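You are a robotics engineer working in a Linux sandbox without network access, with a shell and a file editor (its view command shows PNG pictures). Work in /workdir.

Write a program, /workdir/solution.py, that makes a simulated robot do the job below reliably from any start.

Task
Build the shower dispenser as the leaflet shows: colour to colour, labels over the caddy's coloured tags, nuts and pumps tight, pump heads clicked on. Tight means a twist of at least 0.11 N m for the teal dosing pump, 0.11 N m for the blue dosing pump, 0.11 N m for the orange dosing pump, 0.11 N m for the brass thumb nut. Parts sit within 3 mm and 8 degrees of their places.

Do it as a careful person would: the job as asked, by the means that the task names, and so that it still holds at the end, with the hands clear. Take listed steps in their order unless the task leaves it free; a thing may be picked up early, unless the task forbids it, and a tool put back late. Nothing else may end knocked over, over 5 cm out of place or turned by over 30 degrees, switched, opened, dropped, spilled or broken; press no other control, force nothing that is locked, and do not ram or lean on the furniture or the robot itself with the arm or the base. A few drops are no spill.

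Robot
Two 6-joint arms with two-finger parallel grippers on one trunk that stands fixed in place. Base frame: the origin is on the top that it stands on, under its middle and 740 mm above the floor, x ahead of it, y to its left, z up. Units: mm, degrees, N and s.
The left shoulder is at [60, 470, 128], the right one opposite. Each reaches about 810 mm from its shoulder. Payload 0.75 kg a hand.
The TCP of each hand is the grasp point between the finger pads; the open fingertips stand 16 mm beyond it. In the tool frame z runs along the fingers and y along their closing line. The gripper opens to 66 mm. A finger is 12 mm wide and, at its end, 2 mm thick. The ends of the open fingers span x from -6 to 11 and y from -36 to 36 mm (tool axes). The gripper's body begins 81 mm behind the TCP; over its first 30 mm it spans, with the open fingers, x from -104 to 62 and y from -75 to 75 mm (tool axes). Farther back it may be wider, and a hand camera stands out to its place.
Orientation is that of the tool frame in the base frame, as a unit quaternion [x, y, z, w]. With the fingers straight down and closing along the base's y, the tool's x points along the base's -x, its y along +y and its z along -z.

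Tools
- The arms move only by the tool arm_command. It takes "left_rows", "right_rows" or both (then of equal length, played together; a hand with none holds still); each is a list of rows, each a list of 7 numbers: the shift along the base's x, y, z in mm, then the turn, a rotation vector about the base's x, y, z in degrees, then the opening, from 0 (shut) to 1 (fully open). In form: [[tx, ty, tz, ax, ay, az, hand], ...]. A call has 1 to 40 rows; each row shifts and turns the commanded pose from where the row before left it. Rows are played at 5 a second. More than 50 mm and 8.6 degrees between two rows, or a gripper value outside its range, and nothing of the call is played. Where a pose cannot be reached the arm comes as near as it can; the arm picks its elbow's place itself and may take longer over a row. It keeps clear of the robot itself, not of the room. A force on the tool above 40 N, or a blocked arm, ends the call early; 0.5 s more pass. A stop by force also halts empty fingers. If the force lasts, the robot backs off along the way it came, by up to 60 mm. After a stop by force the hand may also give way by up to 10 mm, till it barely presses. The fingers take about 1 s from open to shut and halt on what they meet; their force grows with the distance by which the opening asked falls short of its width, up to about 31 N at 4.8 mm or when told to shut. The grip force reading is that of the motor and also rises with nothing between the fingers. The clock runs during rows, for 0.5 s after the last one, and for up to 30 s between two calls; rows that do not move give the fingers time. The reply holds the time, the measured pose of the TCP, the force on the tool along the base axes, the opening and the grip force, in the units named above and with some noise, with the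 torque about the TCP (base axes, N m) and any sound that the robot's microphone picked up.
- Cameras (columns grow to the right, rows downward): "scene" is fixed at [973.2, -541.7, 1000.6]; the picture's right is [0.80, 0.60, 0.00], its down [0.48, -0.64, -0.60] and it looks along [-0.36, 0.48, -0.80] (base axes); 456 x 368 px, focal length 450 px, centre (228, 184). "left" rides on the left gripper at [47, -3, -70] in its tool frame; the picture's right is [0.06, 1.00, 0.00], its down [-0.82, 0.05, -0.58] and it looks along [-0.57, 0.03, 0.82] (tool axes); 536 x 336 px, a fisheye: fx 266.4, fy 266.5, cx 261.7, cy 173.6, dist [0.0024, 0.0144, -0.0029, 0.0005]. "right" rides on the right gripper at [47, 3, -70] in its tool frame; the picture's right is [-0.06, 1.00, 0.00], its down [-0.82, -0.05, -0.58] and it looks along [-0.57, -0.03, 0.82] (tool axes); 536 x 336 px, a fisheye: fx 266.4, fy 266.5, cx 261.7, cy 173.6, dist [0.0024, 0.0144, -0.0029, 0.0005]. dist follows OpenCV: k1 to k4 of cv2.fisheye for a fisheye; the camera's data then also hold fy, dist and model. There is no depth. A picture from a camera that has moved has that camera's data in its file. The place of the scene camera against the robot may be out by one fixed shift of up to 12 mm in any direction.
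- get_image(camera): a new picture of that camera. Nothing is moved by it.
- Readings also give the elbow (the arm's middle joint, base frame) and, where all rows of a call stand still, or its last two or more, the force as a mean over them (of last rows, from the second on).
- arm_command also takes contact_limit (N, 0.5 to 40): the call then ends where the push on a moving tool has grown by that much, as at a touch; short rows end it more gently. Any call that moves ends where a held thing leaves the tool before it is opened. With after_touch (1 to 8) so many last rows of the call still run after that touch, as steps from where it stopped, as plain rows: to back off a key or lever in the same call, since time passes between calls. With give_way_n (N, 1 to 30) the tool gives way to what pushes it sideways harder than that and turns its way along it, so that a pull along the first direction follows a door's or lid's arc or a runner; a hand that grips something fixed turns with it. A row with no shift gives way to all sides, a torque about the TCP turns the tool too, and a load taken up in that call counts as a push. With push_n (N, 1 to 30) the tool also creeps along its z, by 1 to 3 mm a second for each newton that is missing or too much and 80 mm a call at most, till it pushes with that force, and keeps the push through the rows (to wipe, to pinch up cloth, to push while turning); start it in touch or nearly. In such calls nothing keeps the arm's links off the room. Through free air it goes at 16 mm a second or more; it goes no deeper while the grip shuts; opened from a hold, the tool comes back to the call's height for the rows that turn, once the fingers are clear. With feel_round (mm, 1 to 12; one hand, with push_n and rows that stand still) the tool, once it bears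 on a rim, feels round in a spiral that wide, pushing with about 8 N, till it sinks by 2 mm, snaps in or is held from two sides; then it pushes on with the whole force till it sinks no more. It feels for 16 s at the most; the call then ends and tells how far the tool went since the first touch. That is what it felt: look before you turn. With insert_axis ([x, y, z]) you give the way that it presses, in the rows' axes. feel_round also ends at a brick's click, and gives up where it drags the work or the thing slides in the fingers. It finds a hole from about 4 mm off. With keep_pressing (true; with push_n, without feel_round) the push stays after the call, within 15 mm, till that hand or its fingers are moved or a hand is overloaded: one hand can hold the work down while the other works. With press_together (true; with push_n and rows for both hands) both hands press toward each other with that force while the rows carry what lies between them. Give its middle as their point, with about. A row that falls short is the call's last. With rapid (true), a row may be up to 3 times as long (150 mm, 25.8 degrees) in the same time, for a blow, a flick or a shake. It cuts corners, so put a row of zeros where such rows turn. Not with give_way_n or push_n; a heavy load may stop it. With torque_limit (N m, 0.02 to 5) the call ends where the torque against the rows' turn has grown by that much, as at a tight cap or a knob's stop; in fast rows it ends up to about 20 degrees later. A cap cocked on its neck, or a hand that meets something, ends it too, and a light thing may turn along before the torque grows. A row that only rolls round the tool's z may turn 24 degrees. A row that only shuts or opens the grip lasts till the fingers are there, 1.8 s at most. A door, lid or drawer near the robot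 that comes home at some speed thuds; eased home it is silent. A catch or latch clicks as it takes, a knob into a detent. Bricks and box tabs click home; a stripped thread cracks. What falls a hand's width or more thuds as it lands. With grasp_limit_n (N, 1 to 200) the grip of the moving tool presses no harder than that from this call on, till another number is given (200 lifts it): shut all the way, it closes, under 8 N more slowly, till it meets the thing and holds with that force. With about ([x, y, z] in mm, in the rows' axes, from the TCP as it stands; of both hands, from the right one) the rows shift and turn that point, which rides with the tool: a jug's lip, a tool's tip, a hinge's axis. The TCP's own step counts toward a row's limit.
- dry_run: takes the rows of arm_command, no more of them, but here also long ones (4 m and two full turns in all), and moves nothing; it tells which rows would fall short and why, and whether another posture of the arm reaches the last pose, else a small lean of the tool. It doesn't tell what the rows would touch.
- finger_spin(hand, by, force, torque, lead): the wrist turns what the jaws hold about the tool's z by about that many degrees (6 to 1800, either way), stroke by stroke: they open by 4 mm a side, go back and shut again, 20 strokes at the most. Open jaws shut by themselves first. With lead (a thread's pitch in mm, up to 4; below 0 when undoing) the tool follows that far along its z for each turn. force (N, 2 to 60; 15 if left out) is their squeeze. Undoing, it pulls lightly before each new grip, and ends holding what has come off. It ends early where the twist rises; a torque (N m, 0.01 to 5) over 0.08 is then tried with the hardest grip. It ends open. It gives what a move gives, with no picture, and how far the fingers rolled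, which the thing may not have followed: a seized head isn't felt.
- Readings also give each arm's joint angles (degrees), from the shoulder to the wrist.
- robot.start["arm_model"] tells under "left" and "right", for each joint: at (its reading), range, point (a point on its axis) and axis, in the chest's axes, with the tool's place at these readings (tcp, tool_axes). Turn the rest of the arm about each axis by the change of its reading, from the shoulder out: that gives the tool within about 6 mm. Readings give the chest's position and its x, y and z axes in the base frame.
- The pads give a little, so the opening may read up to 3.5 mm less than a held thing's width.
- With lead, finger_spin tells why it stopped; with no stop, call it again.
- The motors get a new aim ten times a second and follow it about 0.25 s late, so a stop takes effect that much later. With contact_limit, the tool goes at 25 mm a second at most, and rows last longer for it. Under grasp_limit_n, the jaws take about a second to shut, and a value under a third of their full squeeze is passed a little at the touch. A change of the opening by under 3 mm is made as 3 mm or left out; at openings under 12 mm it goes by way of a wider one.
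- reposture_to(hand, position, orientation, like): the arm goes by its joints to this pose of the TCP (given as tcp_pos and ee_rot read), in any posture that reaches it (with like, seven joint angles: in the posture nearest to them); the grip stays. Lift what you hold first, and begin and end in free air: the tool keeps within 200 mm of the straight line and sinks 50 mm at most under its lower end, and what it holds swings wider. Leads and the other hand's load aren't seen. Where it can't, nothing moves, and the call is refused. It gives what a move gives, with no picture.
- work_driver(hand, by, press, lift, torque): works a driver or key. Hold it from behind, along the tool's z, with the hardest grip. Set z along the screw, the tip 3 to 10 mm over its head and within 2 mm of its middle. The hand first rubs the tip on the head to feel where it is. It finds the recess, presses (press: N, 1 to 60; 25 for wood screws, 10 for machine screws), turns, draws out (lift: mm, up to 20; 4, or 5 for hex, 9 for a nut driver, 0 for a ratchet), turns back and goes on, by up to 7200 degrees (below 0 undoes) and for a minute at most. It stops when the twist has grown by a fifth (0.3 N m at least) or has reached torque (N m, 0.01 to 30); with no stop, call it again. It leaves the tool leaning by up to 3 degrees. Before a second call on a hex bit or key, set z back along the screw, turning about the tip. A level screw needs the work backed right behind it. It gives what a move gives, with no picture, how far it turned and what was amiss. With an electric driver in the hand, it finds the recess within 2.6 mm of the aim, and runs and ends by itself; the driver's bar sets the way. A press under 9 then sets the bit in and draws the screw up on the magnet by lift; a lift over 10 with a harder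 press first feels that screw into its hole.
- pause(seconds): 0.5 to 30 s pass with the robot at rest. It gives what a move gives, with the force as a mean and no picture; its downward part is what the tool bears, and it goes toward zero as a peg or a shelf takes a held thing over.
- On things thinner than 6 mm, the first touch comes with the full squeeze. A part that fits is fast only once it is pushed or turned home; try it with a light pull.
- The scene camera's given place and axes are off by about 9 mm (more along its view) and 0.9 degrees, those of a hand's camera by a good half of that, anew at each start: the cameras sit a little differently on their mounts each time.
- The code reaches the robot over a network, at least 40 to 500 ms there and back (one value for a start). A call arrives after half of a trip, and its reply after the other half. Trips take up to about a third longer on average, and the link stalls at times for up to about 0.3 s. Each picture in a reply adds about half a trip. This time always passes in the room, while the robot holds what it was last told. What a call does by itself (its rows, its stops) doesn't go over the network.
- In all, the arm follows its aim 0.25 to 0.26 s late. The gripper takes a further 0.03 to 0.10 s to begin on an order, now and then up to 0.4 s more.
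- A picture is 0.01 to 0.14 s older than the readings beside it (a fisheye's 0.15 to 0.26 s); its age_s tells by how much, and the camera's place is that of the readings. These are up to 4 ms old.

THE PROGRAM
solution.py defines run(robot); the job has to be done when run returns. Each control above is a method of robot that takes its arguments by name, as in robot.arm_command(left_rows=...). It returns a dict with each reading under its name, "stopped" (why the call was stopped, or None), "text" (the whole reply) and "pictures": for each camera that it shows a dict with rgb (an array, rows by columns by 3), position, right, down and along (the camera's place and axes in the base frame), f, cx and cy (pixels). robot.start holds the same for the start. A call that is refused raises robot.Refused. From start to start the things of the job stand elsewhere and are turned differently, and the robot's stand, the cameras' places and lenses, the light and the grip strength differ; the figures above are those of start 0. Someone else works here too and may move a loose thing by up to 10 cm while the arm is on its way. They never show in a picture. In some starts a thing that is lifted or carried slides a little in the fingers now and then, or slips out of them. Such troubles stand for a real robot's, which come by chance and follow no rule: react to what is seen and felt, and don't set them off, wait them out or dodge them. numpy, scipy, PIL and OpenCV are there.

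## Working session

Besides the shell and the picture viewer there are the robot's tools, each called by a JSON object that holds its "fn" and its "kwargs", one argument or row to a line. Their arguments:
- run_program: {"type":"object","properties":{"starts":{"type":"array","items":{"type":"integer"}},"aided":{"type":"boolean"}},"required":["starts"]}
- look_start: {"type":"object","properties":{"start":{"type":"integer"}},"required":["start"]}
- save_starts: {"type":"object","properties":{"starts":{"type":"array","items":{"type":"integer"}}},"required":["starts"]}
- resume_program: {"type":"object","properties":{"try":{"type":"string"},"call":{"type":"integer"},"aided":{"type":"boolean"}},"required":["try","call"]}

Start 0 reads:
time: 0.0
left_tcp_pos: [429.5, 333.2, 217.7]
left_ee_rot: [0.002, 1.0, 0.004, -0.01]
left_force: [0.7, -0.1, -0.4]
left_wrist_torque: [-0.01, 0.01, -0.01]
left_gripper_width: 66.0
left_finger_force: 0.0
left_joint angles: [20.4, 7.5, 0.0, 82.5, -0.1, 91.3, 20.2]
left_elbow: [152.0, 436.1, 418.1]
right_tcp_pos: [386.1, -629.9, 206.8]
right_ee_rot: [0.002, 1.0, 0.004, -0.012]
right_force: [-0.4, 0.6, -0.2]
right_wrist_torque: [0.03, -0.03, 0.0]
right_gripper_width: 66.0
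right_finger_force: 0.1
right_joint angles: [-26.0, 1.8, 0.0, 91.9, -0.1, 87.8, -25.9]
right_elbow: [122.1, -500.1, 425.9]
chest position: [-0.1, -0.0, 128.0]
chest axes: [[1.0, -0.0002, 0.0], [0.0002, 1.0, 0.0], [0.0, 0.0, 1.0]]
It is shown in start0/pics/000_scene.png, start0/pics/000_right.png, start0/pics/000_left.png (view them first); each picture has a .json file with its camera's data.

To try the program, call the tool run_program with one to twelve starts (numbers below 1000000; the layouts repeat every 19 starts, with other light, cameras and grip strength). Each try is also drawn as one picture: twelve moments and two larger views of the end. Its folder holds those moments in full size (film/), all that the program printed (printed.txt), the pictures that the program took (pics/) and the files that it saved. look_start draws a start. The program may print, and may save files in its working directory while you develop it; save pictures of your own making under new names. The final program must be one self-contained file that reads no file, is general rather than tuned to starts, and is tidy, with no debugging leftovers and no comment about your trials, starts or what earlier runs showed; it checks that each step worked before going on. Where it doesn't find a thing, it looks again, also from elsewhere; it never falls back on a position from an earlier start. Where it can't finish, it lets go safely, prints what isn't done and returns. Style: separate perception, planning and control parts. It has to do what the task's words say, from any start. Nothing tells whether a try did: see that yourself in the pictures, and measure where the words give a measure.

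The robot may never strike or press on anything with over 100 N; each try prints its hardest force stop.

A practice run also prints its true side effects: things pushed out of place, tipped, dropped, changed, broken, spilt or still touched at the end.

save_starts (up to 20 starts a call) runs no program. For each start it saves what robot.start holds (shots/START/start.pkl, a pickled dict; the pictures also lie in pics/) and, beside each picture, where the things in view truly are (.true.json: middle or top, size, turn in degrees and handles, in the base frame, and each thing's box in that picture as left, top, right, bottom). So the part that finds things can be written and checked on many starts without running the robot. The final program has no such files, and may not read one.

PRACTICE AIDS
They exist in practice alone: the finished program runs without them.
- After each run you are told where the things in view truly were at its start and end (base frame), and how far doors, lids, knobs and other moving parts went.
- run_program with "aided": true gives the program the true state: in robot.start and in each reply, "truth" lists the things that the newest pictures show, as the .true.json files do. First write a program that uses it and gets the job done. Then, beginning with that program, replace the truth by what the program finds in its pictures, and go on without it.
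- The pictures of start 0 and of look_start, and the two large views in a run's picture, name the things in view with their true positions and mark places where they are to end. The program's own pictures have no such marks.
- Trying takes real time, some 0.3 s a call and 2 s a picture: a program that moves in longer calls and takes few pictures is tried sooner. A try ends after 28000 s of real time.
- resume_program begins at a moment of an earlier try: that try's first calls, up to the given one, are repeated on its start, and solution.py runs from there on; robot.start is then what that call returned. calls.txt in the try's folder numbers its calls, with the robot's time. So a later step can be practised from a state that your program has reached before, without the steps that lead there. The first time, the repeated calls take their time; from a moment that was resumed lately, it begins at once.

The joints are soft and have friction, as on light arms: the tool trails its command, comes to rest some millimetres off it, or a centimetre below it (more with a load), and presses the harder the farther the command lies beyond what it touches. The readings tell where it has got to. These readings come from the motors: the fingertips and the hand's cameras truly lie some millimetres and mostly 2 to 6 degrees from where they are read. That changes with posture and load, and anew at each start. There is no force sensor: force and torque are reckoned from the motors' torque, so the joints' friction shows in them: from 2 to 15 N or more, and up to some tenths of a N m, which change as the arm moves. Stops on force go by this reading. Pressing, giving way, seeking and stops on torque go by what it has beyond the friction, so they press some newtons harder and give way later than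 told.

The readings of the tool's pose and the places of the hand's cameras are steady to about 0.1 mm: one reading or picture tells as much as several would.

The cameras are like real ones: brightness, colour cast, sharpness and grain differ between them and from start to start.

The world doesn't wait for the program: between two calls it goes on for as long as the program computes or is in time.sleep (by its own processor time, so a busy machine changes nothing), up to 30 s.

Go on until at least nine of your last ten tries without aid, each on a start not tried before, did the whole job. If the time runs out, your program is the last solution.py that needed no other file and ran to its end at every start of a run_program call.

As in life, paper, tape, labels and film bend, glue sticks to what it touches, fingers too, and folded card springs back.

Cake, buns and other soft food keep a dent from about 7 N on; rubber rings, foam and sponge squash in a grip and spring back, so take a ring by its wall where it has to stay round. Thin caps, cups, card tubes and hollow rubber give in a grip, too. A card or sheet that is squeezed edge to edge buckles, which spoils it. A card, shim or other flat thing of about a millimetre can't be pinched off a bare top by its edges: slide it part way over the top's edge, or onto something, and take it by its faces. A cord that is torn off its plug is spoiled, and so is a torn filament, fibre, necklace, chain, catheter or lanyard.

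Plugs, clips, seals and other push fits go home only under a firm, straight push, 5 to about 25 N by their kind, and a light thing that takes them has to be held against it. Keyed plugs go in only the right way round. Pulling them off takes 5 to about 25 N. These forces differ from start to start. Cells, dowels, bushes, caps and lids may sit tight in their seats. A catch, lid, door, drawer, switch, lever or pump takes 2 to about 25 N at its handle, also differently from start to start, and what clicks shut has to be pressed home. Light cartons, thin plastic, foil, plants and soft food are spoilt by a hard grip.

```bash
cd /workdir; ls -laR . | head -50; for f in start0/pics/*.json; do echo $f; cat $f; echo; done; nproc; free -g; python3 -c "import numpy, scipy, cv2, PIL; print(numpy.__version__, scipy.__version__, cv2.__version__, PIL.__version__)"; pip list 2>/dev/null
```

```text
.:
total 16
drwxr-xr-x  4 agent agent 4096 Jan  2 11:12 .
drwxr-xr-x 22 root  root  4096 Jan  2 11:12 ..
drwxr-xr-x  2 agent agent 4096 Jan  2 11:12 pics
drwxr-xr-x  3 agent agent 4096 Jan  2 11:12 start0

./pics:
total 8
drwxr-xr-x 2 agent agent 4096 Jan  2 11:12 .
drwxr-xr-x 4 agent agent 4096 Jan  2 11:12 ..

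./start0:
total 12
drwxr-xr-x 3 agent agent 4096 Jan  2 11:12 .
drwxr-xr-x 4 agent agent 4096 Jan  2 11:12 ..
drwxr-xr-x 2 agent agent 4096 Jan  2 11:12 pics

./start0/pics:
total 892
drwxr-xr-x 2 agent agent   4096 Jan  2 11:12 .
drwxr-xr-x 3 agent agent   4096 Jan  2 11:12 ..
-rw-r--r-- 1 agent agent    271 Jan  1  1970 000_left.json
-rw-r--r-- 1 agent agent 290198 Jan  1  1970 000_left.png
-rw-r--r-- 1 agent agent    272 Jan  1  1970 000_right.json
-rw-r--r-- 1 agent agent 256611 Jan  1  1970 000_right.png
-rw-r--r-- 1 agent agent    194 Jan  1  1970 000_scene.json
-rw-r--r-- 1 agent agent 342027 Jan  1  1970 000_scene.png
start0/pics/000_left.json
{"position": [383.4, 329.7, 288.0], "right": [-0.0578, 0.9983, 0.0095], "down": [0.8286, 0.0426, 0.5582], "along": [0.5569, 0.0401, -0.8296], "f": 266.4, "cx": 261.7, "cy": 173.6, "fy": 266.5, "dist": [0.0024, 0.0144, -0.0029, 0.0005], "model": "fisheye", "age_s": 0.202}
start0/pics/000_right.json
{"position": [340.9, -628.4, 278.3], "right": [0.0631, 0.998, 0.0072], "down": [0.8304, -0.0564, 0.5544], "along": [0.5537, -0.0291, -0.8322], "f": 266.4, "cx": 261.7, "cy": 173.6, "fy": 266.5, "dist": [0.0024, 0.0144, -0.0029, 0.0005], "model": "fisheye", "age_s": 0.247}
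start0/pics/000_scene.json
{"position": [973.2, -541.7, 1000.6], "right": [0.8028, 0.5963, 0.0], "down": [0.4754, -0.64, -0.6036], "along": [-0.3599, 0.4845, -0.7973], "f": 449.8, "cx": 228.0, "cy": 184.0, "age_s": 0.069}
2
               total        used        free      shared  buff/cache   available
Mem:               3           0           3           0           0           3
Swap:              0           0           0
2.3.5 1.16.1 4.12.0 12.3.0
```

View /workdir/start0/pics/000_scene.png

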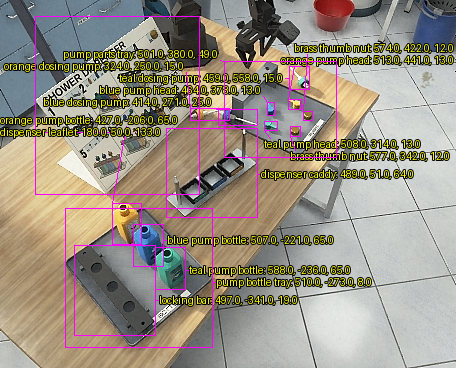

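View /workdir/start0/pics/000_right.png

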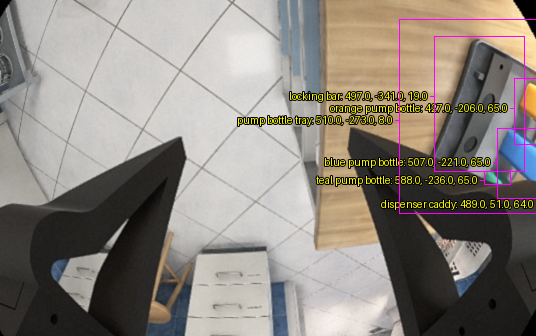

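View /workdir/start0/pics/000_left.png

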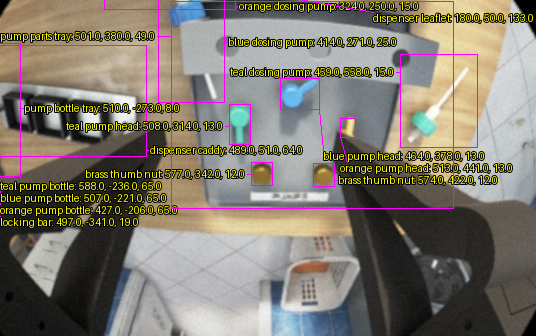

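{"fn": "save_starts", "kwargs": {
  "starts": [0,1,2,3,4,5,6,7,8,9,10,11,12,13,14,15,16,17,18]
}}

```text
shots/0: start.pkl, pics/000_scene.true.json, pics/000_right.true.json, pics/000_left.true.json
shots/1: start.pkl, pics/000_scene.true.json, pics/000_right.true.json, pics/000_left.true.json
shots/2: start.pkl, pics/000_scene.true.json, pics/000_right.true.json, pics/000_left.true.json
shots/3: start.pkl, pics/000_scene.true.json, pics/000_right.true.json, pics/000_left.true.json
shots/4: start.pkl, pics/000_scene.true.json, pics/000_right.true.json, pics/000_left.true.json
shots/5: start.pkl, pics/000_scene.true.json, pics/000_right.true.json, pics/000_left.true.json
shots/6: start.pkl, pics/000_scene.true.json, pics/000_right.true.json, pics/000_left.true.json
shots/7: start.pkl, pics/000_scene.true.json, pics/000_right.true.json, pics/000_left.true.json
shots/8: start.pkl, pics/000_scene.true.json, pics/000_right.true.json, pics/000_left.true.json
shots/9: start.pkl, pics/000_scene.true.json, pics/000_right.true.json, pics/000_left.true.json
shots/10: start.pkl, pics/000_scene.true.json, pics/000_right.true.json, pics/000_left.true.json
shots/11: start.pkl, pics/000_scene.true.json, pics/000_right.true.json, pics/000_left.true.json
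shots/12: start.pkl, pics/000_scene.true.json, pics/000_right.true.json, pics/000_left.true.json
shots/13: start.pkl, pics/000_scene.true.json, pics/000_right.true.json, pics/000_left.true.json
shots/14: start.pkl, pics/000_scene.true.json, pics/000_right.true.json, pics/000_left.true.json
shots/15: start.pkl, pics/000_scene.true.json, pics/000_right.true.json, pics/000_left.true.json
shots/16: start.pkl, pics/000_scene.true.json, pics/000_right.true.json, pics/000_left.true.json
shots/17: start.pkl, pics/000_scene.true.json, pics/000_right.true.json, pics/000_left.true.json
shots/18: start.pkl, pics/000_scene.true.json, pics/000_right.true.json, pics/000_left.true.json
```

```bash
cd /workdir; ls shots/0 shots/0/pics; cat shots/0/pics/000_scene.true.json; echo; python3 -c "
import pickle
s=pickle.load(open('shots/0/start.pkl','rb'))
for k,v in s.items():
    if k=='pictures':
        for c,p in v.items():
            print(c,{a:(b if a!='rgb' else b.shape) for a,b in p.items()})
    else: print(k,repr(v))
"
python3 -c "
from PIL import Image
im=Image.open('shots/0/pics/000_scene.png'); im.resize((456*3,368*3),Image.LANCZOS).save('/tmp/a.png')
im=Image.open('shots/0/pics/000_left.png'); im.resize((536*3,336*3),Image.LANCZOS).save('/tmp/b.png')"
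```

```text
shots/0:
pics
start.pkl

shots/0/pics:
000_left.json
000_left.png
000_left.true.json
000_right.json
000_right.png
000_right.true.json
000_scene.json
000_scene.png
000_scene.true.json
{"time_s": 0.0, "things": [{"name": "dispenser caddy", "centre": [489.0, 51.0, 64.0], "size": [266.0, 80.0, 128.0], "yaw": 79.0, "tilt": 0, "foot_top_z": [0.0, 128.0], "box": [166, 128, 257, 217]}, {"name": "teal pump bottle", "centre": [588.0, -236.0, 65.0], "size": [48.0, 48.0, 122.0], "yaw": 80.0, "tilt": 0, "foot_top_z": [4.0, 126.0], "box": [155, 247, 185, 289]}, {"name": "blue pump bottle", "centre": [507.0, -221.0, 65.0], "size": [48.0, 48.0, 122.0], "yaw": 80.0, "tilt": 0, "foot_top_z": [4.0, 126.0], "box": [133, 224, 163, 266]}, {"name": "orange pump bottle", "centre": [427.0, -206.0, 65.0], "size": [48.0, 48.0, 122.0], "yaw": 80.0, "tilt": 0, "foot_top_z": [4.0, 126.0], "box": [112, 203, 141, 244]}, {"name": "locking bar", "centre": [497.0, -341.0, 19.0], "size": [262.0, 44.0, 6.0], "yaw": 170.0, "tilt": 0, "foot_top_z": [16.0, 22.0], "box": [74, 245, 155, 335]}, {"name": "teal dosing pump", "centre": [459.0, 558.0, 15.0], "size": [32.0, 32.0, 125.0], "yaw": 58.0, "tilt": 88, "foot_top_z": [-9.0, 38.0], "box": [289, 66, 309, 89]}, {"name": "teal pump head", "centre": [508.0, 314.0, 13.0], "size": [23.0, 44.0, 18.0], "yaw": 92.0, "tilt": 0, "foot_top_z": [4.0, 22.0], "box": [264, 121, 277, 130]}, {"name": "blue dosing pump", "centre": [414.0, 271.0, 25.0], "size": [32.0, 32.0, 125.0], "yaw": 87.0, "tilt": 86, "foot_top_z": [2.0, 48.0], "box": [218, 109, 257, 125]}, {"name": "blue pump head", "centre": [464.0, 378.0, 13.0], "size": [23.0, 44.0, 18.0], "yaw": -140.0, "tilt": 0, "foot_top_z": [4.0, 22.0], "box": [267, 102, 274, 115]}, {"name": "orange dosing pump", "centre":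 [324.0, 250.0, 15.0], "size": [32.0, 32.0, 125.0], "yaw": 55.0, "tilt": 88, "foot_top_z": [-4.0, 33.0], "box": [190, 108, 229, 120]}, {"name": "orange pump head", "centre": [513.0, 441.0, 13.0], "size": [23.0, 44.0, 18.0], "yaw": -89.0, "tilt": 0, "foot_top_z": [4.0, 22.0], "box": [288, 99, 301, 109]}, {"name": "brass thumb nut", "centre": [577.0, 342.0, 12.0], "size": [26.0, 26.0, 16.0], "yaw": 92.0, "tilt": 0, "foot_top_z": [4.0, 20.0], "box": [290, 126, 300, 136]}, {"name": "brass thumb nut", "centre": [574.0, 422.0, 12.0], "size": [26.0, 26.0, 16.0], "yaw": 92.0, "tilt": 0, "foot_top_z": [4.0, 20.0], "box": [303, 111, 312, 120]}, {"name": "pump parts tray", "centre": [501.0, 380.0, 49.0], "size": [240.0, 270.0, 97.0], "yaw": 92.0, "tilt": 0, "foot_top_z": [0.0, 97.0], "box": [224, 61, 336, 157]}, {"name": "dispenser leaflet", "centre": [180.0, 50.0, 133.0], "size": [420.0, 193.0, 265.0], "yaw": 92.0, "tilt": 0, "foot_top_z": [0.0, 265.0], "box": [35, 16, 199, 194]}, {"name": "pump bottle tray", "centre": [510.0, -273.0, 8.0], "size": [240.0, 280.0, 16.0], "yaw": 80.0, "tilt": 0, "foot_top_z": [0.0, 16.0], "box": [65, 208, 212, 347]}]}
stopped None
text 'time: 0.0\nleft_tcp_pos: [429.5, 333.2, 217.7]\nleft_ee_rot: [0.002, 1.0, 0.004, -0.01]\nleft_force: [0.7, -0.1, -0.4]\nleft_wrist_torque: [-0.01, 0.01, -0.01]\nleft_gripper_width: 66.0\nleft_finger_force: 0.0\nleft_joint angles: [20.4, 7.5, 0.0, 82.5, -0.1, 91.3, 20.2]\nleft_elbow: [152.0, 436.1, 418.1]\nright_tcp_pos: [386.1, -629.9, 206.8]\nright_ee_rot: [0.002, 1.0, 0.004, -0.012]\nright_force: [-0.4, 0.6, -0.2]\nright_wrist_torque: [0.03, -0.03, 0.0]\nright_gripper_width: 66.0\nright_finger_force: 0.1\nright_joint angles: [-26.0, 1.8, 0.0, 91.9, -0.1, 87.8, -25.9]\nright_elbow: [122.1, -500.1, 425.9]\nchest position: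 [-0.1, -0.0, 128.0]\nchest axes: [[1.0, -0.0002, 0.0], [0.0002, 1.0, 0.0], [0.0, 0.0, 1.0]]'
time 0.0
left_tcp_pos [429.5, 333.2, 217.7]
left_ee_rot [0.002, 1.0, 0.004, -0.01]
left_force [0.7, -0.1, -0.4]
left_wrist_torque [-0.01, 0.01, -0.01]
left_gripper_width 66.0
left_finger_force 0.0
left_joint angles [20.4, 7.5, 0.0, 82.5, -0.1, 91.3, 20.2]
left_elbow [152.0, 436.1, 418.1]
right_tcp_pos [386.1, -629.9, 206.8]
right_ee_rot [0.002, 1.0, 0.004, -0.012]
right_force [-0.4, 0.6, -0.2]
right_wrist_torque [0.03, -0.03, 0.0]
right_gripper_width 66.0
right_finger_force 0.1
right_joint angles [-26.0, 1.8, 0.0, 91.9, -0.1, 87.8, -25.9]
right_elbow [122.1, -500.1, 425.9]
chest position [-0.1, -0.0, 128.0]
chest axes [[1.0, -0.0002, 0.0], [0.0002, 1.0, 0.0], [0.0, 0.0, 1.0]]
scene {'position': array([ 973.2, -541.7, 1000.6]), 'right': array([0.8028, 0.5963, 0.    ]), 'down': array([ 0.4754, -0.64  , -0.6036]), 'along': array([-0.3599,  0.4845, -0.7973]), 'f': 449.8, 'cx': 228.0, 'cy': 184.0, 'age_s': 0.069, 'rgb': (368, 456, 3)}
right {'position': array([ 340.9, -628.4,  278.3]), 'right': array([0.0631, 0.998 , 0.0072]), 'down': array([ 0.8304, -0.0564,  0.5544]), 'along': array([ 0.5537, -0.0291, -0.8322]), 'f': 266.4, 'cx': 261.7, 'cy': 173.6, 'fy': 266.5, 'dist': array([ 0.0024,  0.0144, -0.0029,  0.0005]), 'model': 'fisheye', 'age_s': 0.247, 'rgb': (336, 536, 3)}
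left {'position': array([383.4, 329.7, 288. ]), 'right': array([-0.0578,  0.9983,  0.0095]), 'down': array([0.8286, 0.0426, 0.5582]), 'along': array([ 0.5569,  0.0401, -0.8296]), 'f': 266.4, 'cx': 261.7, 'cy': 173.6, 'fy': 266.5, 'dist': array([ 0.0024,  0.0144, -0.0029,  0.0005]), 'model': 'fisheye', 'age_s': 0.202, 'rgb': (336, 536, 3)}
arm_model {'left': {'at': [20.35, 7.55, 0.01, 82.51, -0.05, 91.26, 20.16], 'range': [[-175.0, 175.0], [-104.0, 70.0], [0.0, 0.0], [2.0, 178.0], [-175.0, 175.0], [-105.0, 126.0], [-175.0, 175.0]], 'point': [[60.0, 470.0, -48.0], [60.0, 470.0, 0.0], [60.0, 470.0, 0.0], [152.3, 435.8, 289.6], [339.8, 366.2, 289.4], [433.5, 331.4, 289.3], [431.3, 332.3, 184.6]], 'axis': [[0.0, 0.0, -1.0], [0.3478, 0.9376, 0.0], [0.0, 0.0, 0.0], [0.3478, 0.9376, 0.0], [-0.9376, 0.3478, 0.0009], [0.3478, 0.9376, 0.0009], [0.0211, -0.0088, 0.9997]], 'slides': [False, False, False, False, False, False, False], 'tcp': [429.4, 333.2, 89.7], 'tool_axes': [[-0.9998, 0.0025, 0.0203], [0.0026, 1.0, 0.0087], [-0.0203, 0.0088, -0.9998]]}, 'right': {'at': [-26.03, 1.79, 0.0, 91.94, -0.15, 87.78, -25.85], 'range': [[-175.0, 175.0], [-104.0, 70.0], [0.0, 0.0], [2.0, 178.0], [-175.0, 175.0], [-105.0, 126.0], [-175.0, 175.0]], 'point': [[60.0, -470.0, -48.0], [60.0, -470.0, 0.0], [60.0, -470.0, 0.0], [121.9, -500.2, 298.0], [301.3, -587.8, 285.0], [390.9, -631.6, 278.5], [388.3, -630.6, 173.8]], 'axis': [[0.0, 0.0, 1.0], [0.4388, 0.8986, 0.0], [0.0, 0.0, 0.0], [0.4388, 0.8986, 0.0], [0.8967, -0.4379, -0.0652], [0.4387, 0.8986, -0.0026], [-0.0249, 0.0093, -0.9996]], 'slides': [False, False, False, False, False, False, False], 'tcp': [386.0, -629.8, 78.8], 'tool_axes': [[-0.9997, 0.0037, 0.0241], [0.0039, 1.0, 0.0092], [-0.0241, 0.0093, -0.9997]]}}
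```

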